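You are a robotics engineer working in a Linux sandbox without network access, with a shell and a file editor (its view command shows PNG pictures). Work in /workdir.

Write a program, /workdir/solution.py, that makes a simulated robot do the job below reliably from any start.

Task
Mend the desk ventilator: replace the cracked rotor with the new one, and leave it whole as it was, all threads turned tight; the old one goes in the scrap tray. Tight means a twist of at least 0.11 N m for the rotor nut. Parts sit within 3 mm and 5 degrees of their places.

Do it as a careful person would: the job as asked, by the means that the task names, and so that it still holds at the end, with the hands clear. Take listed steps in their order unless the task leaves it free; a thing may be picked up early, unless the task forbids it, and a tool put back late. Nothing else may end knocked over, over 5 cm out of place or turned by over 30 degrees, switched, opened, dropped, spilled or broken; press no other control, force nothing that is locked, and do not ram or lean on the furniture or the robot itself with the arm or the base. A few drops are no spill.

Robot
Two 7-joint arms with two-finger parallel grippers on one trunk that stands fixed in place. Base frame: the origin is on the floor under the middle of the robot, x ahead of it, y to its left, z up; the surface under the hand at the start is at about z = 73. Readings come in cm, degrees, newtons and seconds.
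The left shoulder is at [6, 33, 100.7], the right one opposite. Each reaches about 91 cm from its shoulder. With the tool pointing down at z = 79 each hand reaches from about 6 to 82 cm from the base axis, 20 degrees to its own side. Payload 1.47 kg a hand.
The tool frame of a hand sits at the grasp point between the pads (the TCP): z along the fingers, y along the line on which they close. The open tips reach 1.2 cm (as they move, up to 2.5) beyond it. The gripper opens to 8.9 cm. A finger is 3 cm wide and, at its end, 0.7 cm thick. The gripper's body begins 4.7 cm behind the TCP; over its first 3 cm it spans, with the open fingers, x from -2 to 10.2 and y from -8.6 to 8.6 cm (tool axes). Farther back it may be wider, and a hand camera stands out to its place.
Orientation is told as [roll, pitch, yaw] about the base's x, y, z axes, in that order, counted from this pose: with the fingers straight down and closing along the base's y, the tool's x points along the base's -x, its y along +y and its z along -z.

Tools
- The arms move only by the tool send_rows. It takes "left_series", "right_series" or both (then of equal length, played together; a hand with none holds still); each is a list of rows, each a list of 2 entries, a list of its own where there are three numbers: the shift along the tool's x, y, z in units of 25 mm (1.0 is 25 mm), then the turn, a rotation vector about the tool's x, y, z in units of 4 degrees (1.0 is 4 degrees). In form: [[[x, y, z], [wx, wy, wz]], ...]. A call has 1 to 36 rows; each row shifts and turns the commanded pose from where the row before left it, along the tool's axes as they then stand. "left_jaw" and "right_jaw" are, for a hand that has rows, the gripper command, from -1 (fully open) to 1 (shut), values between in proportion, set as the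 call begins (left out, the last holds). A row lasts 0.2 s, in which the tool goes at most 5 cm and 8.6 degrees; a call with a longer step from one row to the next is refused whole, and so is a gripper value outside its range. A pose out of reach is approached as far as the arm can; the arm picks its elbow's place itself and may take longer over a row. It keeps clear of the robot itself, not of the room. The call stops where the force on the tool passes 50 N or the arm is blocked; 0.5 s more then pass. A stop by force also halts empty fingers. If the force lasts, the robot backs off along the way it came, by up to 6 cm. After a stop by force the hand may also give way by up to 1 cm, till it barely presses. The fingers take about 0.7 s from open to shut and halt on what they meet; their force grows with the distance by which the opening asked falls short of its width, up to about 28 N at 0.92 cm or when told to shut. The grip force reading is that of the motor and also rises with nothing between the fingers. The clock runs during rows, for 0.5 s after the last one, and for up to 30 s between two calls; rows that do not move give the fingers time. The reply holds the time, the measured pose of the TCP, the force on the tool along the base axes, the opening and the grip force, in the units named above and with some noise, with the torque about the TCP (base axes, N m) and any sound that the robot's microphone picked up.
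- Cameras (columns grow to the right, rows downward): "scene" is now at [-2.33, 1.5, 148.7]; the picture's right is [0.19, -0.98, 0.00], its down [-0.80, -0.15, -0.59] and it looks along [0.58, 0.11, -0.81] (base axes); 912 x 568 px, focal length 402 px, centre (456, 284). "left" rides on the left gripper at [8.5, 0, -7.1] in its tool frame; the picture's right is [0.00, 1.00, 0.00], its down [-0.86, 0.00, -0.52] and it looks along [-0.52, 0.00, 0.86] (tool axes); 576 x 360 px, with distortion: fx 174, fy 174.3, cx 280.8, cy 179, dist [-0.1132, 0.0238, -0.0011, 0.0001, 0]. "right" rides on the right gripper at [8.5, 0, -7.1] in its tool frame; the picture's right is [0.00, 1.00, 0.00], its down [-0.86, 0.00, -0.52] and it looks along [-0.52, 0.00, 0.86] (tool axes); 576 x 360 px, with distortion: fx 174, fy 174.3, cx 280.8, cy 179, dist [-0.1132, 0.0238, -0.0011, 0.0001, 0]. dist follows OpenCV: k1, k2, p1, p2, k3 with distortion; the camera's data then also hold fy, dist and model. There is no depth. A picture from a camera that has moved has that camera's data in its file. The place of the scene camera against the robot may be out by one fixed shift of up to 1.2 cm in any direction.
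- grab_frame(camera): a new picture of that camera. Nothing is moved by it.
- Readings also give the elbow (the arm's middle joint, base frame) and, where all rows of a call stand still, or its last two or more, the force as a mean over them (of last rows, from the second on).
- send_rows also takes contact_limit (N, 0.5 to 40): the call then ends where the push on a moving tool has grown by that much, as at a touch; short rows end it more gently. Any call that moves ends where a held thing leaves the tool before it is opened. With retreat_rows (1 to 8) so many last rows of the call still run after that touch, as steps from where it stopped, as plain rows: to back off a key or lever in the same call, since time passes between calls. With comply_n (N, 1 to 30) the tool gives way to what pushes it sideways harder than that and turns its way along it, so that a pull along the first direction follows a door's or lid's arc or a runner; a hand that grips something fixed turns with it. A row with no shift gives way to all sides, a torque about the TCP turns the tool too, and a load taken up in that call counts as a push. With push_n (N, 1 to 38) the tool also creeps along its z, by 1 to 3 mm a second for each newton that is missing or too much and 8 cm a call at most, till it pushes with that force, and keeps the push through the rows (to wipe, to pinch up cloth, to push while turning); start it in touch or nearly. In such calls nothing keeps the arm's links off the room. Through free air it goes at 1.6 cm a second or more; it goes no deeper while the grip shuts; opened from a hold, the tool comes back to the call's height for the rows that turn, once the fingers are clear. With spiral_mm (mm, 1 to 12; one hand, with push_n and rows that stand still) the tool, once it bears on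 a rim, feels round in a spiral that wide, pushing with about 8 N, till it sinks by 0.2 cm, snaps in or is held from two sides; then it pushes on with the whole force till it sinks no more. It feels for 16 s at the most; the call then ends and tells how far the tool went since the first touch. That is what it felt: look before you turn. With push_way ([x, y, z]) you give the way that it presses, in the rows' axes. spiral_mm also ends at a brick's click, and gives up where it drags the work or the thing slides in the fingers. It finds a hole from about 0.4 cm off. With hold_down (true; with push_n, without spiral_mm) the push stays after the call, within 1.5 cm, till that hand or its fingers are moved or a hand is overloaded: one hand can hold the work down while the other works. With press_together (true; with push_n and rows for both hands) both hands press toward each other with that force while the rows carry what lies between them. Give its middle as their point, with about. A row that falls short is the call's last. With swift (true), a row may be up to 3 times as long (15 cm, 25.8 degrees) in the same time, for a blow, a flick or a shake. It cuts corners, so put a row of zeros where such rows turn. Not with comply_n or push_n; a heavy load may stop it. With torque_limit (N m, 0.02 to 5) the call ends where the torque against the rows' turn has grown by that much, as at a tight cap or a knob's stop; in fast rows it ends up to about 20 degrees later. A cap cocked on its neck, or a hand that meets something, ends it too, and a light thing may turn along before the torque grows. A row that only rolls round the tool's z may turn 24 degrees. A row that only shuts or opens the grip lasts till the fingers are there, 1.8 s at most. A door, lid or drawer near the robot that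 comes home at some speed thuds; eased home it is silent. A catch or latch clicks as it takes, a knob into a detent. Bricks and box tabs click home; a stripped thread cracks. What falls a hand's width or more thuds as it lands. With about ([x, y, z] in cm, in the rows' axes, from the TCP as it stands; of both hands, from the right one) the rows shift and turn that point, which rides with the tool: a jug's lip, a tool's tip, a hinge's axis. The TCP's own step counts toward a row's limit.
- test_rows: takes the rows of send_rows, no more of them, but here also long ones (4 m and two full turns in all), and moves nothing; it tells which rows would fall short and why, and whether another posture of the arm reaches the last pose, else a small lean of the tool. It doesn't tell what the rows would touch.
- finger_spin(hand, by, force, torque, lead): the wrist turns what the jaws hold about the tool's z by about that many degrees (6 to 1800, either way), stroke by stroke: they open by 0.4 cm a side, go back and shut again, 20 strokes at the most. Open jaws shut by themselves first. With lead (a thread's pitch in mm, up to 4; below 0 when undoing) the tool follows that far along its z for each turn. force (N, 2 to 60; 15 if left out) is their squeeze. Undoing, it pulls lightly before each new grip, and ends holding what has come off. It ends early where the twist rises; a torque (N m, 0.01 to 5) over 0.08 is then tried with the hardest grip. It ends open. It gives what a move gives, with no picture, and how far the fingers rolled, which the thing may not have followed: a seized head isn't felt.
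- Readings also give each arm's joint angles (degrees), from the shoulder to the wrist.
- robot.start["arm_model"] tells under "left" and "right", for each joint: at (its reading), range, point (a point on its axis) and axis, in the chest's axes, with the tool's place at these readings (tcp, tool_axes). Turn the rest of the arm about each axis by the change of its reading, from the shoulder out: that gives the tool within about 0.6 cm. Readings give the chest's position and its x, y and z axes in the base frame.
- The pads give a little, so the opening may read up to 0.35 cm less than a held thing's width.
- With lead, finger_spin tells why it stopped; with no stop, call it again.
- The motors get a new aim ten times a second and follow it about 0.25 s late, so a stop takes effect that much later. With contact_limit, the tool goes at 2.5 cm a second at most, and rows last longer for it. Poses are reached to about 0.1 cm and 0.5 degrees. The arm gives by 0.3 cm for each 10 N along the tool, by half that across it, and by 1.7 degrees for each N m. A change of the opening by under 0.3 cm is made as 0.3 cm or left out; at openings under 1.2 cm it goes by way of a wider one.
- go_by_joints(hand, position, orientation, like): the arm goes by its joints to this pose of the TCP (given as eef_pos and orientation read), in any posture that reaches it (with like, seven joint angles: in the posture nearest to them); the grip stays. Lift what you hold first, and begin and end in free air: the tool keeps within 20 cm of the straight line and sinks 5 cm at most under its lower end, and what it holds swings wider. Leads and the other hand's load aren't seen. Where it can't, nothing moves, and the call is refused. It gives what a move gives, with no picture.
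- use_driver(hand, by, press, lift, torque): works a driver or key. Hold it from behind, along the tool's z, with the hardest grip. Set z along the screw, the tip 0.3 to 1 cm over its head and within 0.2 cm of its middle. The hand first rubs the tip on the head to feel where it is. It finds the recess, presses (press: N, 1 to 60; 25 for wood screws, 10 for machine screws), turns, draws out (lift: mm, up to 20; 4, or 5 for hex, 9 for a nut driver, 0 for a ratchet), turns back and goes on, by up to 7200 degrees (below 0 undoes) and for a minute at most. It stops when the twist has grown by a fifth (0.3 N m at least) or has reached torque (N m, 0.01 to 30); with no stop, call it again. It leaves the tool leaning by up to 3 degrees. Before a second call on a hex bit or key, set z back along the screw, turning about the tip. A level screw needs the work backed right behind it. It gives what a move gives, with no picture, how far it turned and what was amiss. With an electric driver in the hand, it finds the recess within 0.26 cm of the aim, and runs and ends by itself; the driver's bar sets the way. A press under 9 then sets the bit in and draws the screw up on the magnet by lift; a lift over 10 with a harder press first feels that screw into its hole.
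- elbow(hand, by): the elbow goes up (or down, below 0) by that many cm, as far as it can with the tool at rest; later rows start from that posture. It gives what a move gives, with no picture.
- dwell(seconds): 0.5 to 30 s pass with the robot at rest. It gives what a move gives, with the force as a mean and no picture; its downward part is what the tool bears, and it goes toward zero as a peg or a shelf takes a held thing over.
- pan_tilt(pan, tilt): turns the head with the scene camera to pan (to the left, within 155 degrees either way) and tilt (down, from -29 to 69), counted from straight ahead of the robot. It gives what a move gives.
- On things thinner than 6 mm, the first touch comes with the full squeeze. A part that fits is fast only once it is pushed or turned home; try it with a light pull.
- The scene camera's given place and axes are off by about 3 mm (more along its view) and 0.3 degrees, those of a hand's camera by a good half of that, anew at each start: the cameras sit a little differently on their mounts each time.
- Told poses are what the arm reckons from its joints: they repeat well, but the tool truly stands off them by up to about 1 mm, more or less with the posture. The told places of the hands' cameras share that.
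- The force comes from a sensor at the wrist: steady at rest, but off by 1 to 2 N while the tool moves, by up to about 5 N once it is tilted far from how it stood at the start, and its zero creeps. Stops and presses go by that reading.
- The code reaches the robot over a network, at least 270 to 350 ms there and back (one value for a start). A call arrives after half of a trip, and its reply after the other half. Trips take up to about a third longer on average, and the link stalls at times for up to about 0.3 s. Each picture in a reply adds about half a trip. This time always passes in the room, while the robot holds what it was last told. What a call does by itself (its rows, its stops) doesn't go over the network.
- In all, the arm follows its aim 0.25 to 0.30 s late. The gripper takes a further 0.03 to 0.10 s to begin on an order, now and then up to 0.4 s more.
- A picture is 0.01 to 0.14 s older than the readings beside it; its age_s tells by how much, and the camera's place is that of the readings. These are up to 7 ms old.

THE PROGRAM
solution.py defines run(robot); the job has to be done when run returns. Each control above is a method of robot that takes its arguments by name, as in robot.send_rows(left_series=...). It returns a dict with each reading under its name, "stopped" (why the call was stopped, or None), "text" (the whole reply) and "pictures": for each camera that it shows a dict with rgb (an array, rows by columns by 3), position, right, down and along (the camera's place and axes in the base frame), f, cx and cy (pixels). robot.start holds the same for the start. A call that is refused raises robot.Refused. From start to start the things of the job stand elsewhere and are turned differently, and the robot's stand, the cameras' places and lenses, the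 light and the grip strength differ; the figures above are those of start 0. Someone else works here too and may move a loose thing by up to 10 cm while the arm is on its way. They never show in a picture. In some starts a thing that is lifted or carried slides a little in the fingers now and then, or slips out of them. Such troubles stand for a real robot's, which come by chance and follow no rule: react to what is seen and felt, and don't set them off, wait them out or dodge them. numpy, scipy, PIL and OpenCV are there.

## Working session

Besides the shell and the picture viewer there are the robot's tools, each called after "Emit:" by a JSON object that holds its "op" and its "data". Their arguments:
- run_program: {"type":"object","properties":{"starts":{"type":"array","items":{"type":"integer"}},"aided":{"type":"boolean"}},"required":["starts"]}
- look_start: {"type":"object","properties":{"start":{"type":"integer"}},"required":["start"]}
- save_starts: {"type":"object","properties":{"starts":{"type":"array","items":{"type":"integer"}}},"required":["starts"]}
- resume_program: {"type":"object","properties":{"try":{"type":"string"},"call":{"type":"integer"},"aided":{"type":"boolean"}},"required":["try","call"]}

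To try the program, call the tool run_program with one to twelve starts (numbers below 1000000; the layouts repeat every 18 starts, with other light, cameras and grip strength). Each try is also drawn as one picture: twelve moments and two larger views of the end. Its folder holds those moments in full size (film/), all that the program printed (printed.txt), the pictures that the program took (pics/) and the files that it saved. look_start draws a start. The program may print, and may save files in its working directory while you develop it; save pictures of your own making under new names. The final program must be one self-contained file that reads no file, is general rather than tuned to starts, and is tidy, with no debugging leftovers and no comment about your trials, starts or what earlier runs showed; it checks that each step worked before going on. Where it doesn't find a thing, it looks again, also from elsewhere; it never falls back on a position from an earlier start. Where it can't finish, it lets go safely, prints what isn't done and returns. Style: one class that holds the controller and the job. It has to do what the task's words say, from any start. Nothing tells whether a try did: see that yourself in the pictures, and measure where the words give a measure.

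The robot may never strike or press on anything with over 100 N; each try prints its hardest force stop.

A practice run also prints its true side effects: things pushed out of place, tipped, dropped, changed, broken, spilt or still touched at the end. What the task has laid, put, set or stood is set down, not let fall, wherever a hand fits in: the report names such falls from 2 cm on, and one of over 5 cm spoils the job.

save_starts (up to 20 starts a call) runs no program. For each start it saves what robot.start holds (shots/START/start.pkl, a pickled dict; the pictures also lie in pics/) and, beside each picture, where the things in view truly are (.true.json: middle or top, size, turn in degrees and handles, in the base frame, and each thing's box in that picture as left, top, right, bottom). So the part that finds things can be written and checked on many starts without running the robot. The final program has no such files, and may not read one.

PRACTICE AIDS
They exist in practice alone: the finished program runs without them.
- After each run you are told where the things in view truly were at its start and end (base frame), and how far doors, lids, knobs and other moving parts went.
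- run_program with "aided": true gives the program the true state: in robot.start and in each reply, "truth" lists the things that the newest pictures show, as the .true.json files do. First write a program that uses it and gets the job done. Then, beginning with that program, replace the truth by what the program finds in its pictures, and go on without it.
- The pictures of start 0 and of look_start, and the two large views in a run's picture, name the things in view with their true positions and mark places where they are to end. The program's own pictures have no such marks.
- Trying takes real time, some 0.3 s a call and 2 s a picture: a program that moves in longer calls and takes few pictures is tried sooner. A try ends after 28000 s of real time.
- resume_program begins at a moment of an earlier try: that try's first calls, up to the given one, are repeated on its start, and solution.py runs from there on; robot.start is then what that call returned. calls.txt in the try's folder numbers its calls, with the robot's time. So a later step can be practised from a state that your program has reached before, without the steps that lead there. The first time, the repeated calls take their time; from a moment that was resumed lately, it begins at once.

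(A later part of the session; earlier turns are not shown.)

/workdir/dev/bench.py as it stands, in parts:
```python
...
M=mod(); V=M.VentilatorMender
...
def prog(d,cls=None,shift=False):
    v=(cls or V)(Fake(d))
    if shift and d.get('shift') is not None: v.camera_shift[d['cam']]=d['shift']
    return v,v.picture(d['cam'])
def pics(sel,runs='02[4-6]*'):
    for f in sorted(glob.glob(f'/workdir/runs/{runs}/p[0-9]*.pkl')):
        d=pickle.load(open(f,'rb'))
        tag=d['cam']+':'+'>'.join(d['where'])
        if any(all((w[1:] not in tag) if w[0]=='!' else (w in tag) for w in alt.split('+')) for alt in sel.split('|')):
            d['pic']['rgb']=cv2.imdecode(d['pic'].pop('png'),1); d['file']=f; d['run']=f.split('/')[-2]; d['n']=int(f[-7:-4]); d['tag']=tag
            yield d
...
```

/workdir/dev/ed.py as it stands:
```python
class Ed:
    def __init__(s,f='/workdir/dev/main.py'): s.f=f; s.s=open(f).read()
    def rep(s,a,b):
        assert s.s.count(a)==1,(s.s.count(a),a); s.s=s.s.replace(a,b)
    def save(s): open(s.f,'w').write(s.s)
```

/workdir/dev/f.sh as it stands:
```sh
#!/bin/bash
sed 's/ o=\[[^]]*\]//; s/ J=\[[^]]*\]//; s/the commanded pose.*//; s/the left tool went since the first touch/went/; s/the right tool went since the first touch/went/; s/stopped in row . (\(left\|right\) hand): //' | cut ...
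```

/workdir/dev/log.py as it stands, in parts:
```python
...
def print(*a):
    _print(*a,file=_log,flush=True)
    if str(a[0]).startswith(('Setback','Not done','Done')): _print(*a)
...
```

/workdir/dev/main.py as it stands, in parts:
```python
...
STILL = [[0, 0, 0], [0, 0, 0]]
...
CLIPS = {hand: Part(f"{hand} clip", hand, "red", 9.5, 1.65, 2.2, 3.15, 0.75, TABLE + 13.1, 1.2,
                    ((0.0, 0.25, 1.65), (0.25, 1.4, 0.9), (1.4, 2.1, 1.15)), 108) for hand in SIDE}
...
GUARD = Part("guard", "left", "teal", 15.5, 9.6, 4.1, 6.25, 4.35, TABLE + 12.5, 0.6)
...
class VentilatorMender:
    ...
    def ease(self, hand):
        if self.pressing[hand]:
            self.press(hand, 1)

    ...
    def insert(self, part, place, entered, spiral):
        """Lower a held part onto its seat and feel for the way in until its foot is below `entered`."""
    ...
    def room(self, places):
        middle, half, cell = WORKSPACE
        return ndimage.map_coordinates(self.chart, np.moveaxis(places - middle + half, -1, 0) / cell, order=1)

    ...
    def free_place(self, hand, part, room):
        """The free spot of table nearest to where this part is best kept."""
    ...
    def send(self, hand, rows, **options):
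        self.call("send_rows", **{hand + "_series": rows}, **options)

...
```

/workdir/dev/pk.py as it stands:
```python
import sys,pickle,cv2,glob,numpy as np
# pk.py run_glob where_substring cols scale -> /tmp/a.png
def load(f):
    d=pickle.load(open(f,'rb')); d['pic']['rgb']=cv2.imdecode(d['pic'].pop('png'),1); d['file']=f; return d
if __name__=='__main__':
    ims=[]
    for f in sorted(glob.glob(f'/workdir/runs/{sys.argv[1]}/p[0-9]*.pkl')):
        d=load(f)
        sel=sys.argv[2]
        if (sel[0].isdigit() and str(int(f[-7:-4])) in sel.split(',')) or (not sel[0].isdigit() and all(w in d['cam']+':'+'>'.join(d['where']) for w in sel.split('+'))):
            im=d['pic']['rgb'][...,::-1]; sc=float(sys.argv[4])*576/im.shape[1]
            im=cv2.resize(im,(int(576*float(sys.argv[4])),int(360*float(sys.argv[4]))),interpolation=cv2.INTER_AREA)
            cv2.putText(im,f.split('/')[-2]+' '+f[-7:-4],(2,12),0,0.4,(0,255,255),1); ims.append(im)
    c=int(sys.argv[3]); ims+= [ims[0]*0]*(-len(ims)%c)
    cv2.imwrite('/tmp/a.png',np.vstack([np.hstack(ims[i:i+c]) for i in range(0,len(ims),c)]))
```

```bash
cd /workdir; for s in 14 3 15; do echo == $s; grep -n "LIE\|Setback\|stopped\|reach\|leant\|heard\|CHANGED\|CLIP" runs/032_start$s/log.txt | dev/f.sh 250; done
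```

```text
== 14
5:      CLIP [64.0, 8.8, 87.2] 0
6:      CLIP [64.0, -12.8, 87.2] 0
53:#51 131.6 take_clip_off>shift l  p=[63.97,8.77,91.76] F=[0.0,0.0,0.2] Tz=0.01 gap=2.16 ['heard: pop']
60:      CLIP [64.0, 8.9, 92.9] 0
63:#60 152.1 take_clip_off>put_aside>park>set_down l  p=[40.04,3.94,79.13] F=[0.2,-0.1,0.4] Tz=0.01 gap=0.0 inhand [1.84,4.76,4.61] tilt 133 ['stopped in row 11 (left hand): the held thing left the tool; 
64:Setback in 'take the left clip off': the left clip is not in the fingers
73:      CLIP [44.7, 5.6, 74.3] 110
95:      LIE left clip [44.58  5.71] [ 0.33 -0.89 -0.31] true ([44.7, 5.6, 74.3], 110, -55.0)
107:      CLIP [44.1, 21.8, 102.4] 110
108:      CLIP [64.1, -12.7, 87.2] 0
117:      CLIP [42.3, -19.3, 74.3] 110
128:      LIE left clip [ 42.21 -19.55] [ 0.48  0.82 -0.31] true ([42.3, -19.3, 74.3], 110, 100.0)
143:      CLIP [44.2, -41.6, 102.4] 108
154:      CLIP [43.6, -29.4, 74.3] 110
155:      CLIP [64.1, -12.7, 87.2] 0
160:      LIE left clip [ 43.6  -29.56] [ 0.33 -0.89 -0.31] true ([43.6, -29.4, 74.3], 110, -35.0)
177:      CLIP [43.5, -29.6, 74.0] 0
182:      LIE left clip [ 43.57 -29.71] [0. 0. 1.] true ([43.5, -29.6, 74.0], 0, 100.0)
193:      LIE left clip [ 43.52 -29.71] [0. 0. 1.] true ([43.5, -29.6, 74.0], 0, 100.0)
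202:      CLIP [44.0, -42.0, 102.1] 0
210:      CLIP [39.9, 4.1, 74.0] 0
215:      CLIP [64.1, -12.7, 87.2] 0
224:      LIE left clip [39.86  4.09] [0. 0. 1.] true ([39.9, 4.1, 74.0], 0, 116.0)
234:      CLIP [44.1, 21.9, 102.0] 0
235:#213 500.6 take_clip_off>put_aside>park>travel l  p=[40.0,3.97,96.96] F=[-0.2,-0.2,0.8] Tz=0.01 gap=0.0 inhand [-4.31,5.44,21.99] tilt 138 ['heard: thud','the held thing left the tool; 
236:Setback in 'take the left clip off': the left clip is not in the fingers
242:      CLIP [44.4, -2.9, 74.0] 180
264:      LIE left clip [44.28 -2.88] [ 0.  0. -1.] true ([44.4, -2.9, 74.0], 180, 14.0)
281:      CLIP [42.5, -19.6, 74.0] 180
286:      CLIP [64.1, -12.8, 87.2] 0
295:      LIE left clip [ 42.48 -19.66] [ 0.  0. -1.] true ([42.5, -19.6, 74.0], 180, -105.0)
306:      CLIP [44.0, -41.9, 102.1] 179
316:      CLIP [43.5, -28.9, 74.0] 180
323:      LIE left clip [ 43.55 -28.98] [ 0.  0. -1.] true ([43.5, -28.9, 74.0], 180, -89.0)
341:      CLIP [43.7, -29.5, 74.3] 110
342:      CLIP [64.1, -12.8, 87.2] 0
347:      LIE left clip [ 43.7  -29.61] [ 0.17 -0.94 -0.31] true ([43.7, -29.5, 74.3], 110, -111.0)
364:      CLIP [43.3, -29.2, 74.0] 0
369:      LIE left clip [ 43.28 -29.36] [0. 0. 1.] true ([43.3, -29.2, 74.0], 0, 103.0)
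380:      LIE left clip [ 43.27 -29.38] [0. 0. 1.] true ([43.3, -29.2, 74.0], 0, 103.0)
388:      CLIP [44.0, -41.8, 102.1] 0
396:      CLIP [39.9, 4.2, 74.0] 0
397:      CLIP [64.1, -12.8, 87.2] 0
410:      LIE left clip [39.86  4.27] [0. 0. 1.] true ([39.9, 4.2, 74.0], 0, 119.0)
419:      CLIP [44.0, 21.9, 101.9] 0
431:      CLIP [40.0, 3.8, 74.0] 0
448:#405 943.0 take_clip_off>shift r  p=[64.03,-12.77,91.71] F=[0.5,0.4,-0.4] Tz=0.01 gap=2.16 ['heard: pop']
455:      CHANGED front guard [64.0, -2.1, 87.9] -90.0 -> [63.7, -1.9, 87.9] -91.0 0
456:      CLIP [64.1, -12.7, 92.8] 0
469:      CLIP [45.0, -28.8, 74.0] 0
478:      CHANGED front guard [63.7, -1.9, 87.9] -91.0 -> [63.6, -1.9, 91.2] -91.0 0
490:      CHANGED front guard [63.6, -1.9, 91.2] -91.0 -> [40.1, -14.1, 75.4] -122.0 0
497:#449 1222.0 unscrew_nut>spin l {'by': -1800} p=[63.73,-1.89,89.14] F=[-0.1,-0.8,1.3] Tz=-0.01 gap=3.01 ['fingers rolled: -720.0','strokes: 5','stopped: it has come off its thread and is still held']
501:      CHANGED rotor nut [63.8, -2.0, 86.0] -91.0 -> [63.8, -1.9, 93.1] -49.0 1
515:      CHANGED rotor nut [63.8, -1.9, 93.1] -49.0 -> [34.0, 9.4, 74.0] -106.0 0
539:      CHANGED cracked rotor [63.8, -2.6, 83.6] -91.0 -> [81.5, 22.1, 74.8] -68.0 0
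563:#512 1358.6 fit_new_rotor>insert l {'push_n': 5,'spiral_mm': 4} p=[63.8,-1.95,86.41] F=[0.4,-0.7,1.7] Tz=0.02 gap=3.28 inhand [-0.06,0.06,2.81] tilt 0 ['went: [0.05,0.04,-2.85]','it sank and bears again,or is held from two sides; 
570:      CHANGED new rotor [53.9, 22.8, 74.4] -104.0 -> [64.0, -2.6, 83.6] -74.0 0
580:      LIE nut [33.9   9.39] [0. 0. 1.] true ([34.0, 9.4, 74.0], 0, -106.0)
592:#539 1564.3 fit_nut>spin l {'by': 1800,'torque': 0.07} p=[63.76,-1.94,88.11] F=[1.1,-0.5,1.3] Tz=0.01 gap=4.52 ['fingers rolled: 41.0','strokes: 2','stopped: the twist at the wrist rose to the torque asked for']
600:      CHANGED rotor nut [34.0, 9.4, 74.0] -106.0 -> [63.8, -1.9, 86.1] -75.0 0
622:      CHANGED new rotor [64.0, -2.6, 83.6] -75.0 -> [63.7, -2.6, 83.6] -79.0 0
623:      CHANGED desk ventilator [63.8, -1.9, 80.1] -91.0 -> [63.6, -1.9, 80.1] -96.0 0
643:      CHANGED front guard [40.1, -14.1, 75.4] -122.0 -> [63.5, -1.9, 87.9] -92.0 0
657:      LIE left clip [39.92  3.84] [0. 0. 1.] true ([40.0, 3.8, 74.0], 0, 119.0)
674:#616 1718.6 fit_clip>press l {'push_n': 29} p=[64.71,8.75,89.24] F=[1.7,-0.6,29.0] Tz=-0.02 gap=2.23 ['heard: snap']
685:      CLIP [64.7, 8.8, 87.2] 0
700:      LIE right clip [ 44.93 -28.98] [0. 0. 1.] true ([45.0, -28.8, 74.0], 0, -90.0)
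716:#656 1811.6 fit_clip>press r {'push_n': 29} p=[62.57,-12.81,89.23] F=[0.6,-0.2,28.3] Tz=0.0 gap=2.16 ['heard: snap']
727:      CLIP [62.5, -12.7, 87.2] 0
== 3
5:      CLIP [59.0, 8.8, 87.2] 0
6:      CLIP [59.0, -12.8, 87.2] 0
51:#49 126.8 take_clip_off>shift l  p=[58.98,8.78,91.73] F=[0.4,-0.1,0.2] Tz=0.01 gap=2.16 ['heard: pop']
58:      CLIP [59.0, 8.8, 92.9] 0
70:      CLIP [35.1, 4.0, 74.0] 0
85:#81 201.0 take_clip_off>shift r  p=[59.08,-12.69,91.65] F=[0.4,0.1,-0.2] Tz=-0.01 gap=2.16 ['heard: pop']
92:      CLIP [59.1, -12.8, 92.8] 0
105:      CLIP [41.0, -29.0, 74.0] 0
115:      CHANGED front guard [58.9, -2.0, 87.9] -91.0 -> [58.8, -1.9, 91.2] -91.0 0
127:      CHANGED front guard [58.8, -1.9, 91.2] -91.0 -> [35.0, -14.1, 75.4] -127.0 0
134:#126 482.6 unscrew_nut>spin l {'by': -1800} p=[58.89,-1.94,89.15] F=[-0.1,0.0,-0.1] Tz=0.0 gap=3.0 ['fingers rolled: -720.0','strokes: 5','stopped: it has come off its thread and is still held']
138:      CHANGED rotor nut [58.9, -2.0, 86.0] -91.0 -> [58.8, -1.9, 93.1] -47.0 1
152:      CHANGED rotor nut [58.8, -1.9, 93.1] -47.0 -> [28.6, 4.1, 74.0] -117.0 0
175:      CHANGED cracked rotor [58.9, -2.6, 83.6] -91.0 -> [79.6, 20.1, 74.8] -67.0 0
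196:#185 623.1 fit_new_rotor>insert l {'push_n': 5,'spiral_mm': 4} p=[58.95,-1.79,86.74] F=[-0.2,0.0,0.3] Tz=0.0 gap=3.27 inhand [-0.04,0.02,3.14] tilt 1 ['went: [0.04,0.25,-3.84]','it sank and bears again,or is held from two sides; 
203:      CHANGED new rotor [52.4, 27.3, 74.4] 64.0 -> [58.8, -1.3, 83.6] 106.0 0
213:      LIE nut [28.53  4.02] [0. 0. 1.] true ([28.6, 4.1, 74.0], 0, -117.0)
226:#213 833.0 fit_nut>spin l {'by': 1800,'torque': 0.07} p=[58.93,-1.85,88.14] F=[-0.3,-0.2,0.0] Tz=-0.02 gap=4.47 ['fingers rolled: 40.0','strokes: 2','stopped: the twist at the wrist rose to the torque asked for']
234:      CHANGED rotor nut [28.6, 4.1, 74.0] -117.0 -> [58.8, -1.8, 86.1] -69.0 0
262:#248 900.0 fit_guard>pick_up>take>rise>shift l  p=[35.0,-14.11,88.65] F=[-0.1,0.1,-0.1] Tz=-0.02 gap=0.0 inhand [-1.16,0.24,13.25] tilt 0 ['the held thing left the tool; 
263:Setback in 'fit the guard': the guard is not in the fingers
272:      CHANGED front guard [35.0, -14.1, 75.4] -127.0 -> [34.7, -15.3, 75.4] -128.0 0
293:      CHANGED front guard [34.7, -15.3, 75.4] -128.0 -> [58.9, -1.8, 87.9] -98.0 0
307:      LIE left clip [35.12  3.95] [0. 0. 1.] true ([35.1, 4.0, 74.0], 0, -104.0)
322:#304 1022.3 fit_clip>insert l {'push_n': 5,'spiral_mm': 5} p=[59.03,9.09,89.39] F=[-1.1,-0.6,0.8] Tz=-0.01 gap=2.16 inhand [-0.06,-0.03,2.09] tilt 1 ['went: [0.07,0.23,-1.02]','it sank and bears again,or is held from two sides; 
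323:#305 1026.2 fit_clip>press l {'push_n': 20} p=[58.98,9.05,89.24] F=[-0.5,-0.6,19.0] Tz=-0.05 gap=2.16 ['heard: snap']
334:      CLIP [59.0, 9.0, 87.2] 0
349:      LIE right clip [ 41.03 -29.04] [0. 0. 1.] true ([41.0, -29.0, 74.0], 0, -90.0)
366:#346 1122.9 fit_clip>press r {'push_n': 29} p=[58.79,-12.77,89.26] F=[-0.8,-0.6,28.2] Tz=-0.02 gap=2.16 ['heard: snap']
377:      CLIP [58.8, -12.6, 87.2] 0
== 15
5:      CLIP [64.0, 13.8, 87.2] 0
6:      CLIP [64.0, -7.8, 87.2] 0
50:#48 129.7 take_clip_off>shift l  p=[64.03,13.88,91.65] F=[-0.2,0.2,-0.3] Tz=0.0 gap=2.16 ['heard: pop']
57:      CLIP [64.1, 13.9, 92.8] 0
69:      CLIP [40.1, 9.0, 74.0] 0
84:#80 204.8 take_clip_off>shift r  p=[64.01,-7.93,91.73] F=[-0.1,0.0,-0.4] Tz=0.0 gap=2.16 ['heard: pop']
91:      CLIP [64.1, -7.9, 92.8] 0
104:      CLIP [44.9, -24.0, 74.0] 0
115:      CHANGED front guard [63.9, 3.0, 87.9] -89.0 -> [63.9, 3.0, 91.3] -89.0 0
126:      CHANGED front guard [63.9, 3.0, 91.3] -89.0 -> [40.0, -9.1, 75.4] -104.0 0
134:#126 491.7 unscrew_nut>spin l {'by': -1800} p=[63.86,3.02,89.08] F=[0.0,-0.1,-0.8] Tz=0.01 gap=2.99 ['fingers rolled: -720.0','strokes: 5','stopped: it has come off its thread and is still held']
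138:      CHANGED rotor nut [63.9, 3.0, 86.0] -89.0 -> [63.9, 3.0, 93.0] -36.0 0
152:      CHANGED rotor nut [63.9, 3.0, 93.0] -36.0 -> [32.1, 8.9, 74.0] -101.0 0
176:      CHANGED cracked rotor [63.9, 2.4, 83.6] -89.0 -> [88.7, 20.5, 74.8] -70.0 0
203:#192 649.3 fit_new_rotor>insert l {'push_n': 5,'spiral_mm': 4} p=[63.83,3.14,86.39] F=[1.0,-1.4,-1.2] Tz=0.0 gap=3.28 inhand [0.02,0.08,2.79] tilt 1 ['went: [-0.03,0.06,0.0]','it sank and bears again,or is held from two sides; 
210:      CHANGED new rotor [44.1, 31.6, 74.4] 14.0 -> [64.1, 3.7, 83.6] 73.0 0
218:      LIE nut [32.03  8.94] [0. 0. 1.] true ([32.1, 8.9, 74.0], 0, -101.0)
230:#217 852.6 fit_nut>spin l {'by': 1800,'torque': 0.07} p=[63.76,3.06,88.11] F=[0.5,-0.3,-1.0] Tz=0.01 gap=4.46 ['fingers rolled: 41.0','strokes: 2','stopped: the twist at the wrist rose to the torque asked for']
238:      CHANGED rotor nut [32.1, 8.9, 74.0] -101.0 -> [63.9, 3.1, 86.1] -67.0 0
269:#255 939.7 fit_guard>insert l {'push_n': 5,'spiral_mm': 3} p=[63.45,3.15,92.21] F=[4.8,-1.0,0.6] Tz=0.0 gap=4.07 inhand [-0.02,0.0,4.01] tilt 2 ['went: [-0.34,0.07,-0.21]','it sank and bears again,or is held from two sides; 
270:#256 953.9 fit_guard>insert l {'push_n': 5,'spiral_mm': 3} p=[63.6,3.17,92.05] F=[4.4,-0.8,0.4] Tz=0.04 gap=4.07 inhand [-0.03,-0.01,3.95] tilt 1 ['went: [0.14,0.01,-0.13]','it sank and bears again,or is held from two sides; 
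271:Setback in 'fit the guard': the guard does not go onto its seat
275:      CHANGED front guard [40.0, -9.1, 75.4] -104.0 -> [63.7, 3.1, 91.1] -81.0 0
288:      CHANGED front guard [63.7, 3.1, 91.1] -81.0 -> [40.1, -9.0, 75.4] -99.0 0
306:      CHANGED front guard [40.1, -9.0, 75.4] -99.0 -> [63.8, 3.1, 87.9] -84.0 0
318:      LIE left clip [40.03  8.99] [0. 0. 1.] true ([40.1, 9.0, 74.0], 0, -90.0)
334:#315 1088.7 fit_clip>press l {'push_n': 29} p=[63.62,13.95,89.15] F=[-0.2,0.1,28.7] Tz=0.0 gap=2.16 ['heard: snap']
345:      CLIP [63.7, 13.9, 87.2] 0
358:      LIE right clip [ 44.93 -24.12] [0. 0. 1.] true ([44.9, -24.0, 74.0], 0, -89.0)
374:#353 1181.0 fit_clip>press r {'push_n': 20} p=[64.01,-7.81,89.27] F=[1.6,0.5,18.4] Tz=-0.01 gap=2.16 ['heard: snap']
385:      CLIP [64.0, -7.7, 87.2] 0
```

View /workdir/runs/032_start14/film.png

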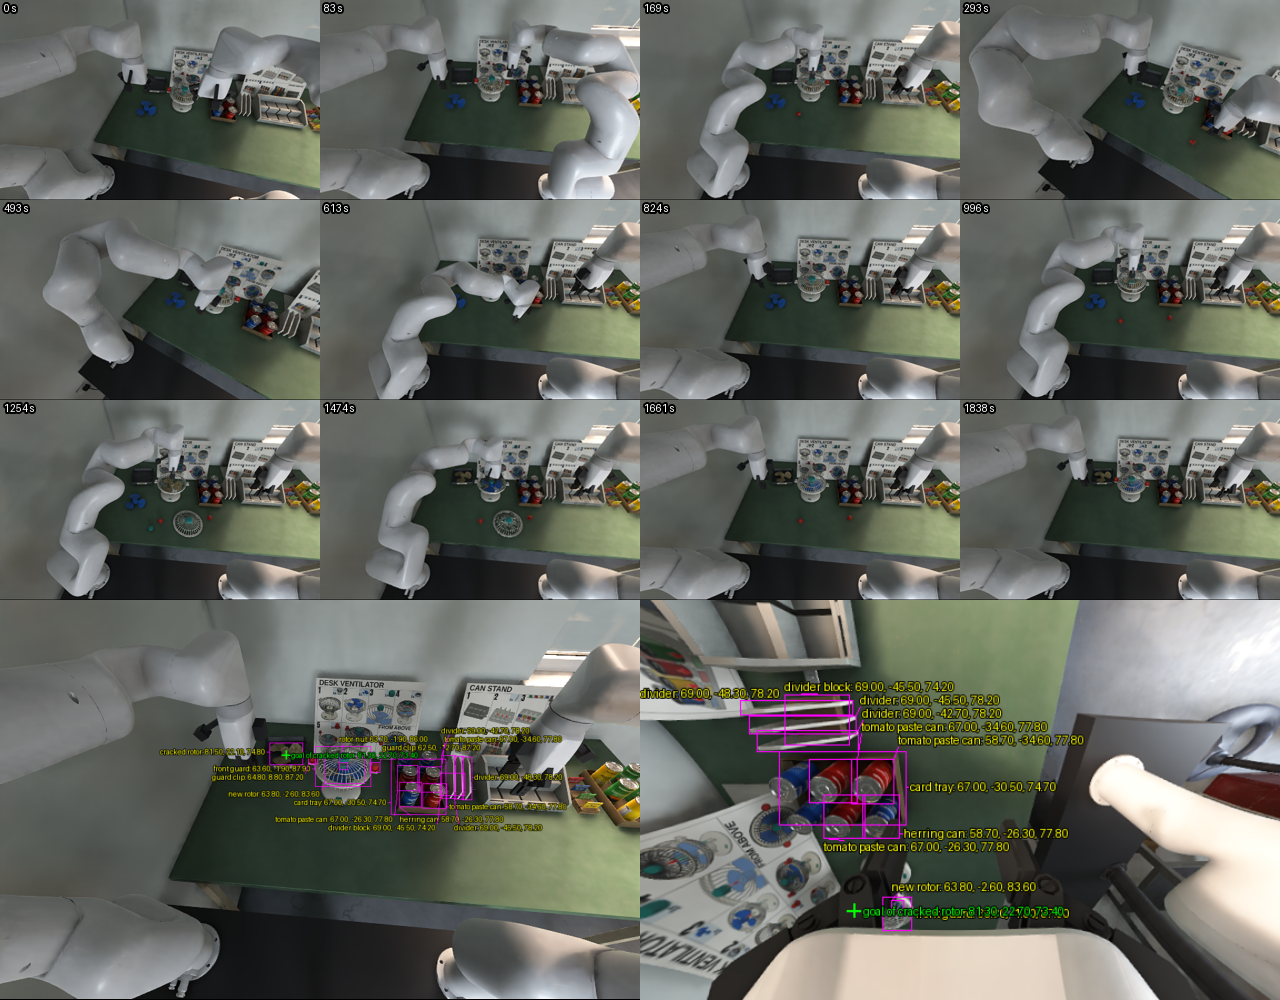

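```bash
cd /workdir; sed -n '190,204p;254,306p' runs/032_start15/log.txt | dev/f.sh 230; for s in 14 3 15; do echo == $s; grep "tighten_nut" runs/032_start$s/log.txt | sed 's/ p=.*F=/ F=/; s/ J=.*//' ; done
```

```text
#179 PIC 25 left fit_new_rotor>pick_up>find_loose>examine>sight>measure
#180 608.8 fit_new_rotor>pick_up>grip>jaw l  p=[43.46,31.54,84.12] F=[0.1,-0.1,-0.4] Tz=0.01 gap=5.4 
#181 611.6 fit_new_rotor>pick_up>grip>settle>approach l  p=[43.49,31.53,79.74] F=[0.1,-0.4,-0.8] Tz=0.01 gap=5.4 
#182 613.8 fit_new_rotor>pick_up>grip l  p=[43.42,31.53,77.15] F=[-0.1,0.0,-0.2] Tz=0.01 gap=5.4 
#183 615.7 fit_new_rotor>pick_up>grip>jaw l  p=[43.41,31.54,77.17] F=[0.1,0.2,-0.5] Tz=0.0 gap=3.28 
#184 618.4 fit_new_rotor>pick_up>take>rise>shift l  p=[43.37,31.49,95.01] F=[0.0,-0.2,-1.4] Tz=0.01 gap=3.28 inhand [0.02,0.06,2.81] tilt 0 
#185 620.6 fit_new_rotor>insert>travel>rest l  p=[43.91,21.94,104.0] F=[0.3,-0.3,-1.0] Tz=0.01 gap=3.28 inhand [0.1,0.04,2.8] tilt 0 
#186 622.9 fit_new_rotor>insert>travel>swing l  p=[43.95,21.97,103.96] F=[0.1,0.3,-1.1] Tz=0.01 gap=3.28 inhand [0.05,0.07,2.76] tilt 0 
#187 626.5 fit_new_rotor>insert>travel l  p=[63.98,3.13,96.97] F=[0.4,-0.5,-0.6] Tz=0.0 gap=3.28 inhand [-0.0,0.06,2.77] tilt 0 
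#188 629.8 fit_new_rotor>insert>settle>approach l  p=[63.86,3.15,91.49] F=[0.3,-0.1,-0.8] Tz=0.01 gap=3.28 inhand [-0.02,-0.02,2.79] tilt 0 
#189 631.0 fit_new_rotor>insert>settle l  p=[63.86,3.17,91.4] F=[-0.1,0.1,-0.7] Tz=0.01 gap=3.28 inhand [-0.03,-0.02,2.8] tilt 0 
#190 632.2 fit_new_rotor>insert>settle l  p=[63.86,3.17,91.4] F=[-0.4,-0.1,-0.7] Tz=0.01 gap=3.28 inhand [-0.03,-0.02,2.8] tilt 0 
#191 635.9 fit_new_rotor>insert>touch l  p=[63.86,3.06,89.21] F=[0.0,0.3,-1.1] Tz=0.0 gap=3.28 inhand [-0.02,-0.02,2.81] tilt 0 ['TOUCH']
#192 649.3 fit_new_rotor>insert l {'push_n': 5,'spiral_mm': 4} p=[63.83,3.14,86.39] F=[1.0,-1.4,-1.2] Tz=0.0 gap=3.28 inhand [0.02,0.08,2.79] tilt 1 ['went: [-0.03,0.06,0.0]','it sank and bears again,or is held from two sides; 
#193 653.2 fit_new_rotor>release>ease>press l {'push_n': 1} p=[63.85,3.15,86.39] F=[0.5,-0.6,0.0] Tz=0.0 gap=3.28 
#240 897.9 fit_guard>survey>measure>travel l  p=[63.83,3.16,97.13] F=[0.1,0.1,-1.1] Tz=0.01 gap=4.57 
#241 899.9 fit_guard>survey>measure>jaw l  p=[63.82,3.16,97.01] F=[0.2,-0.5,-1.2] Tz=0.01 gap=5.98 
#242 902.2 fit_guard>survey>measure>approach l  p=[63.76,3.14,94.49] F=[0.4,-0.2,-1.1] Tz=0.01 gap=5.98 
#243 PIC 32 left fit_guard>survey>measure
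#244 PIC 33 scene fit_guard>pick_up>find_loose>look_around>scene
#245 906.7 fit_guard>pick_up>find_loose>examine>sight>measure>travel l  p=[39.47,-8.76,95.05] F=[0.9,0.0,-1.0] Tz=0.0 gap=5.98 
#246 911.5 fit_guard>pick_up>find_loose>examine>sight>measure>approach l  p=[39.42,-9.05,85.69] F=[0.2,-0.6,-0.7] Tz=0.01 gap=5.98 
#247 PIC 34 left fit_guard>pick_up>find_loose>examine>sight>measure
#248 914.7 fit_guard>pick_up>grip>settle>approach l  p=[39.96,-9.09,81.76] F=[0.3,-0.4,-0.5] Tz=0.01 gap=5.98 
#249 916.9 fit_guard>pick_up>grip l  p=[39.95,-9.15,79.26] F=[0.0,0.1,-0.9] Tz=0.01 gap=5.98 
#250 919.0 fit_guard>pick_up>grip>jaw l  p=[39.95,-9.14,79.28] F=[0.5,0.1,-1.0] Tz=0.01 gap=4.1 
#251 921.5 fit_guard>pick_up>take>rise>shift l  p=[39.97,-9.12,94.88] F=[0.0,-0.3,-1.7] Tz=0.01 gap=4.07 inhand [0.05,0.02,3.98] tilt 0 
#252 924.8 fit_guard>insert>travel l  p=[63.81,3.07,95.04] F=[0.2,-0.3,-1.7] Tz=0.0 gap=4.07 inhand [0.02,-0.0,3.94] tilt 0 
#253 926.4 fit_guard>insert>settle>approach l  p=[63.79,3.05,93.57] F=[-0.1,-0.1,-1.0] Tz=0.01 gap=4.07 inhand [0.04,0.02,3.97] tilt 0 
#254 928.9 fit_guard>insert>touch l  p=[63.77,3.08,92.49] F=[0.5,-0.1,-0.8] Tz=0.01 gap=4.07 inhand [0.01,0.04,3.99] tilt 1 ['TOUCH']
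#255 939.7 fit_guard>insert l {'push_n': 5,'spiral_mm': 3} p=[63.45,3.15,92.21] F=[4.8,-1.0,0.6] Tz=0.0 gap=4.07 inhand [-0.02,0.0,4.01] tilt 2 ['went: [-0.34,0.07,-0.21]','it sank and bears again,or is held from two sides; 
#256 953.9 fit_guard>insert l {'push_n': 5,'spiral_mm': 3} p=[63.6,3.17,92.05] F=[4.4,-0.8,0.4] Tz=0.04 gap=4.07 inhand [-0.03,-0.01,3.95] tilt 1 ['went: [0.14,0.01,-0.13]','it sank and bears again,or is held from two sides; 
Setback in 'fit the guard': the guard does not go onto its seat
#257 957.8 let_go>park>rise>ease>press l {'push_n': 1} p=[63.68,3.12,91.88] F=[1.1,0.0,-0.7] Tz=0.0 gap=4.07 inhand [-0.0,-0.02,3.98] tilt 0 
#258 959.1 let_go>park>rise>shift l  p=[63.6,3.11,94.94] F=[0.2,0.0,-1.7] Tz=0.01 gap=4.07 inhand [0.01,-0.04,3.94] tilt 0 
#259 PIC 35 scene let_go>park>free_place>scene
      CHANGED front guard [40.0, -9.1, 75.4] -104.0 -> [63.7, 3.1, 91.1] -81.0 0
#260 963.0 let_go>park>travel l  p=[40.02,-8.89,95.11] F=[-0.1,-0.2,-1.2] Tz=0.01 gap=4.07 inhand [-0.0,0.0,3.91] tilt 1 
#261 964.7 let_go>park>set_down l  p=[40.01,-8.98,87.26] F=[-0.1,0.1,-1.5] Tz=0.01 gap=4.07 inhand [-0.01,0.0,3.96] tilt 1 
#262 968.2 let_go>park>set_down l  p=[40.03,-8.96,81.21] F=[0.0,-0.5,-1.3] Tz=0.01 gap=4.07 inhand [-0.04,-0.0,3.91] tilt 1 
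#263 971.3 let_go>park>set_down>touch l  p=[40.04,-8.96,79.49] F=[0.1,-0.2,-1.0] Tz=0.01 gap=4.07 inhand [-0.04,-0.02,3.99] tilt 1 ['TOUCH']
#264 972.6 let_go>park>set_down>release>jaw l  p=[40.04,-8.98,79.49] F=[0.1,0.0,-0.9] Tz=0.0 gap=5.69 
#265 974.1 let_go>park>set_down>release>shift l  p=[40.06,-8.95,82.52] F=[0.0,0.1,-0.8] Tz=0.0 gap=5.69 
#266 976.5 let_go>rest>rise>shift l  p=[39.97,-9.06,94.96] F=[-0.5,-0.1,-1.1] Tz=-0.01 gap=5.69 
#267 980.2 let_go>rest l  p=[44.07,22.12,104.11] F=[0.1,-0.1,-0.8] Tz=0.01 gap=5.69 
#268 983.6 fit_guard>survey>measure>travel l  p=[63.86,3.05,97.01] F=[-0.4,-0.1,-1.5] Tz=0.01 gap=5.69 
#269 985.2 fit_guard>survey>measure>jaw l  p=[63.83,3.09,96.96] F=[-0.3,0.0,-1.2] Tz=0.0 gap=5.98 
#270 987.4 fit_guard>survey>measure>approach l  p=[63.8,3.09,94.38] F=[-0.1,-0.1,-0.8] Tz=0.01 gap=5.98 
#271 PIC 36 left fit_guard>survey>measure
      CHANGED front guard [63.7, 3.1, 91.1] -81.0 -> [40.1, -9.0, 75.4] -99.0 0
#272 PIC 37 scene fit_guard>pick_up>find_loose>look_around>scene
#273 991.8 fit_guard>pick_up>find_loose>examine>sight>measure>travel l  p=[39.54,-8.72,95.1] F=[-0.7,0.2,-0.7] Tz=0.0 gap=5.98 
#274 996.5 fit_guard>pick_up>find_loose>examine>sight>measure>approach l  p=[39.52,-8.7,85.6] F=[-0.2,0.1,-0.6] Tz=0.01 gap=5.98 
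#275 PIC 38 left fit_guard>pick_up>find_loose>examine>sight>measure
#276 999.9 fit_guard>pick_up>grip>settle>approach l  p=[39.97,-8.93,81.72] F=[0.0,0.2,-0.7] Tz=0.01 gap=5.98 
#277 1001.8 fit_guard>pick_up>grip l  p=[39.93,-8.93,79.28] F=[0.0,-0.2,-0.9] Tz=0.01 gap=5.98 
#278 1003.9 fit_guard>pick_up>grip>jaw l  p=[39.94,-8.94,79.32] F=[-0.4,0.1,-0.3] Tz=0.0 gap=4.07 
#279 1006.5 fit_guard>pick_up>take>rise>shift l  p=[39.88,-8.95,95.03] F=[-0.4,-0.2,-2.0] Tz=0.01 gap=4.07 inhand [-0.04,0.03,3.83] tilt 0 
#280 1009.6 fit_guard>insert>travel l  p=[63.75,3.18,95.02] F=[0.4,-0.8,-1.3] Tz=0.0 gap=4.07 inhand [-0.08,0.03,3.92] tilt 0 
#281 1011.2 fit_guard>insert>settle>approach l  p=[63.72,3.06,93.58] F=[-0.1,-0.2,-1.2] Tz=0.01 gap=4.07 inhand [-0.06,-0.01,3.88] tilt 0 
#282 1012.3 fit_guard>insert>settle l  p=[63.72,3.18,93.57] F=[0.1,0.2,-1.1] Tz=0.01 gap=4.07 inhand [-0.08,-0.01,3.87] tilt 0 
#283 1015.6 fit_guard>insert>touch l  p=[63.75,3.16,91.83] F=[-0.4,0.2,-0.3] Tz=0.02 gap=4.07 inhand [-0.06,0.06,3.93] tilt 0 ['TOUCH']
#284 1016.9 fit_guard>release>jaw l  p=[63.75,3.16,91.83] F=[-0.1,0.0,-0.5] Tz=0.01 gap=5.69 
#285 1018.4 fit_guard>release>shift l  p=[63.74,3.16,94.81] F=[0.1,0.2,-0.8] Tz=0.0 gap=5.69 
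#286 1019.5 fit_guard>survey>measure>jaw l  p=[63.74,3.15,94.81] F=[0.0,0.2,-0.6] Tz=-0.01 gap=5.98 
#287 1020.8 fit_guard>survey>measure>approach l  p=[63.67,3.12,94.43] F=[0.1,-0.1,-0.4] Tz=0.0 gap=5.98 
#288 PIC 39 left fit_guard>survey>measure
      CHANGED front guard [40.1, -9.0, 75.4] -99.0 -> [63.8, 3.1, 87.9] -84.0 0
== 14
#547 1580.5 fit_nut>tighten_nut l  F=[0.9,-0.6,1.5] Tz=0.01 gap=6.12
#548 1582.0 fit_nut>tighten_nut>grip>jaw l  F=[0.8,-0.6,1.4] Tz=0.01 gap=4.91
#549 1584.6 fit_nut>tighten_nut>grip>settle>approach l  F=[1.1,-0.3,2.2] Tz=0.02 gap=4.91
#550 1585.7 fit_nut>tighten_nut>grip>settle l  F=[1.0,-0.5,1.5] Tz=0.02 gap=4.91
#551 1587.5 fit_nut>tighten_nut>grip l  F=[0.9,-0.7,1.5] Tz=0.02 gap=4.91
#552 1589.3 fit_nut>tighten_nut>grip>jaw l  F=[4.9,-2.1,1.5] Tz=0.03 gap=2.88
#553 1591.2 fit_nut>tighten_nut l  F=[3.7,-1.8,1.4] Tz=0.1 gap=2.88
#554 1593.0 fit_nut>tighten_nut l  F=[2.8,-2.7,1.5] Tz=0.13 gap=2.88
#555 1594.9 fit_nut>tighten_nut l  F=[2.7,-3.2,1.5] Tz=0.16 gap=2.88
#556 1596.7 fit_nut>tighten_nut l  F=[2.4,-3.4,1.3] Tz=0.1 gap=2.88
#557 1598.6 fit_nut>tighten_nut l  F=[-0.1,-3.2,1.7] Tz=0.18 gap=2.88
#558 1600.5 fit_nut>tighten_nut l  F=[-0.1,-3.3,1.7] Tz=0.17 gap=2.88
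#559 1602.3 fit_nut>tighten_nut l  F=[-0.1,-1.0,1.6] Tz=0.24 gap=2.92
#560 1603.6 fit_nut>tighten_nut>release>jaw l  F=[0.8,-0.6,1.5] Tz=0.02 gap=4.52
#561 1605.0 fit_nut>tighten_nut>release>shift l  F=[0.7,-0.6,1.2] Tz=0.01 gap=4.52
== 3
#221 849.8 fit_nut>tighten_nut l  F=[-0.2,0.0,0.2] Tz=-0.02 gap=6.09
#222 851.1 fit_nut>tighten_nut>grip>jaw l  F=[-0.1,0.0,0.1] Tz=-0.02 gap=4.95
#223 853.8 fit_nut>tighten_nut>grip>settle>approach l  F=[-0.3,0.0,-0.1] Tz=-0.02 gap=4.95
#224 854.9 fit_nut>tighten_nut>grip>settle l  F=[-0.4,0.1,-0.1] Tz=-0.02 gap=4.95
#225 857.0 fit_nut>tighten_nut>grip l  F=[-0.1,0.0,0.0] Tz=-0.01 gap=4.95
#226 858.6 fit_nut>tighten_nut>grip>jaw l  F=[0.6,-0.1,0.0] Tz=-0.02 gap=2.97
#227 860.5 fit_nut>tighten_nut l  F=[-0.4,0.6,2.8] Tz=0.1 gap=2.97
#228 862.4 fit_nut>tighten_nut l  F=[-0.6,0.4,2.7] Tz=0.13 gap=2.97
#229 864.3 fit_nut>tighten_nut l  F=[0.1,-0.1,0.4] Tz=0.12 gap=2.97
#230 866.4 fit_nut>tighten_nut l  F=[-0.3,0.1,0.1] Tz=0.16 gap=2.97
#231 867.7 fit_nut>tighten_nut>release>jaw l  F=[-0.3,0.3,-0.1] Tz=-0.01 gap=4.56
#232 869.2 fit_nut>tighten_nut>release>shift l  F=[-0.3,0.1,0.1] Tz=-0.02 gap=4.56
== 15
#225 867.5 fit_nut>tighten_nut l  F=[0.7,-0.3,-0.2] Tz=0.01 gap=6.08
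#226 869.1 fit_nut>tighten_nut>grip>jaw l  F=[0.9,-0.1,-0.4] Tz=0.01 gap=4.97
#227 871.9 fit_nut>tighten_nut>grip>settle>approach l  F=[0.5,-0.1,-1.2] Tz=0.02 gap=4.97
#228 873.1 fit_nut>tighten_nut>grip>settle l  F=[0.4,0.1,-0.7] Tz=0.01 gap=4.97
#229 875.2 fit_nut>tighten_nut>grip l  F=[0.5,-0.1,-0.5] Tz=0.02 gap=4.97
#230 876.7 fit_nut>tighten_nut>grip>jaw l  F=[2.7,-0.2,-0.7] Tz=0.03 gap=2.95
#231 878.6 fit_nut>tighten_nut l  F=[4.5,-1.4,-0.8] Tz=0.13 gap=2.95
#232 880.6 fit_nut>tighten_nut l  F=[3.4,-0.7,-1.0] Tz=0.16 gap=2.95
#233 882.5 fit_nut>tighten_nut l  F=[0.3,0.1,-0.8] Tz=0.15 gap=2.95
#234 884.4 fit_nut>tighten_nut l  F=[-0.3,-0.5,-0.6] Tz=0.18 gap=2.95
#235 886.3 fit_nut>tighten_nut l  F=[0.2,-0.9,-1.0] Tz=0.2 gap=2.95
#236 887.7 fit_nut>tighten_nut>release>jaw l  F=[0.5,-0.4,-1.2] Tz=0.01 gap=4.57
#237 889.2 fit_nut>tighten_nut>release>shift l  F=[0.2,0.0,-1.0] Tz=0.01 gap=4.57
```

```bash
cd /workdir; cat > dev/e25.py <<'EOF'
import sys; sys.path.insert(0,'/workdir/dev')
from ed import Ed
e=Ed()
e.rep('''            self.send(hand, [STILL] * 5, push_n=5, spiral_mm=spiral)
''','''            self.send(hand, [STILL] * 5, push_n=5, spiral_mm=spiral)
            self.ease(hand)
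''')
e.rep('''        liked = self.centre + ((-24, -12) if part.name == "guard" else {"left": (-24, 6), "right": (-19, -27)}[part.hand])
''','''        liked = self.centre + PARKING["guard" if part == GUARD else part.hand]
''')
e.rep('''np.maximum(0, 23 - np.linalg.norm(grid - self.centre, axis=-1))''','''np.maximum(0, 20.5 + part.radius / 4 - np.linalg.norm(grid - self.centre, axis=-1))''')
e.rep('''cost = 20 * lack + np.linalg.norm(grid - liked, axis=-1)''','''cost = 20 * lack + np.linalg.norm((grid - liked) * (2.5, 1), axis=-1)''')
e.rep('''WORKSPACE = (''','''PARKING = {"left": (-21, 6), "right": (-19, -27), "guard": (-24, -12)}      # from the ventilator
WORKSPACE = (''')
e.save()
EOF
python3 dev/e25.py; cat > dev/t7.py <<'EOF'
import sys; sys.path.insert(0,'/workdir/dev')
from bench import *
np.set_printoptions(precision=1,suppress=True,linewidth=200)
out={}
for d in pics('free_place','0[23][62]*'):
    v,p=prog(d); v.centre=d['centre']; v.head=(5,52); v.rest=lambda h:None
    w=d['where'][0]; c=[t for t in d['truth'] if t.get('centre') and t['centre'][2]>90]
    if w=='take_clip_off': part=M.CLIPS['left' if d['state']['left_finger_gap']<3 and d['state']['left_finger_gap']>1.8 else 'right']
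    elif w=='take_guard_off': part=M.GUARD
    elif w=='unscrew_nut': part=M.NUT
    else: continue
    q=v.free_place(part.hand,part,max(part.radius+2.5,6.0))
    out.setdefault(d['run'],[v.centre.round(0)]).append(f"{part.name} {q} r{v.room(q[None])[0]:.0f}")
for k,v in out.items(): print(k,*v)
EOF
python3 dev/t7.py
```

```text
Traceback (most recent call last):
  File "/workdir/dev/t7.py", line 6, in <module>
    v,p=prog(d); v.centre=d['centre']; v.head=(5,52); v.rest=lambda h:None
                          ~^^^^^^^^^^
KeyError: 'centre'
```

```bash
cd /workdir; sed -i "s/v.centre=d\['centre'\];/v.centre=d.get('centre',(true(d,'desk ventilator')[0] if true(d,'desk ventilator')[0] is not None else last)[:2]); last=v.centre;/; s/^out={}/out={}; last=np.array([59.,-2])/" dev/t7.py; python3 dev/t7.py
```

```text
026_start1 [59. -2.] left clip [38. -3.] r6 right clip [ 40.5 -27. ] r9 guard [ 34.5 -16.5] r12 nut [40. 24.] r6
026_start10 [59. -2.] left clip [38.  4.] r12 right clip [ 40.5 -27. ] r10 guard [ 35. -14.] r14 nut [36. 12.] r6
026_start11 [59. -2.] left clip [38.  4.] r14 right clip [ 40.5 -27. ] r10 guard [ 35. -14.] r13 nut [39. 12.] r6
026_start12 [59. -2.] left clip [38.  4.] r13 right clip [ 40.5 -27. ] r8 guard [ 35. -14.] r13 nut [39. 11.] r6
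026_start13 [59.  3.] left clip [38.  9.] r14 right clip [ 40. -24.] r9 guard [35. -9.] r14 nut [39.  15.5] r6
026_start2 [59. -2.] left clip [38.  4.] r13 right clip [ 40.5 -27. ] r9 guard [ 35. -14.] r13 nut [39. 12.] r6
026_start3 [59. -2.] left clip [38.  4.] r16 right clip [ 40.5 -27. ] r11 guard [ 35. -14.] r13 nut [38.  11.5] r6
026_start4 [59.  3.] left clip [38.  9.] r14 right clip [ 40. -24.] r10 guard [35. -9.] r14 nut [38.5 16. ] r6
026_start5 [59. -2.] left clip [38.  4.] r13 right clip [ 40.5 -27. ] r9 guard [ 35. -14.] r15 nut [39.  10.5] r6
026_start6 [64.  3.] left clip [43.  9.] r13 right clip [ 45. -24.] r10 guard [40. -9.] r13 nut [45.5 16. ] r6
026_start8 [59. -2.] left clip [38.  4.] r12 right clip [ 40.5 -27. ] r10 guard [ 35. -14.] r14 nut [41.5 10. ] r6
026_start9 [59. -2.] left clip [38.  4.] r14 right clip [ 40.5 -27. ] r9 guard [ 35. -14.] r14 nut [38.  11.5] r6
032_start14 [64. -2.] left clip [43.  4.] r14 right clip [ 45. -29.] r10 right clip [ 45. -29.] r10 right clip [ 45. -29.] r10 left clip [43.  4.] r14 right clip [ 45. -29.] r10 right clip [ 45. -29.] r10 right clip [ 45. -29.] r10 left clip [43.  4.] r14 right clip [ 45. -29.] r9 guard [ 40. -14.] r13 nut [43.  11.5] r6
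032_start15 [64.  3.] left clip [43.  9.] r14 right clip [ 45. -24.] r10 guard [40. -9.] r13 nut [43. 17.] r6
032_start3 [59. -2.] left clip [38.  4.] r16 right clip [ 40.5 -27. ] r11 guard [ 35. -14.] r15 nut [38.  11.5] r6
```

```bash
cd /workdir; cat dev/main.py dev/log.py > solution.py; python3 -c "import solution"; cp dev/main.py dev/main_v2.py
```

```text
(no output)
```

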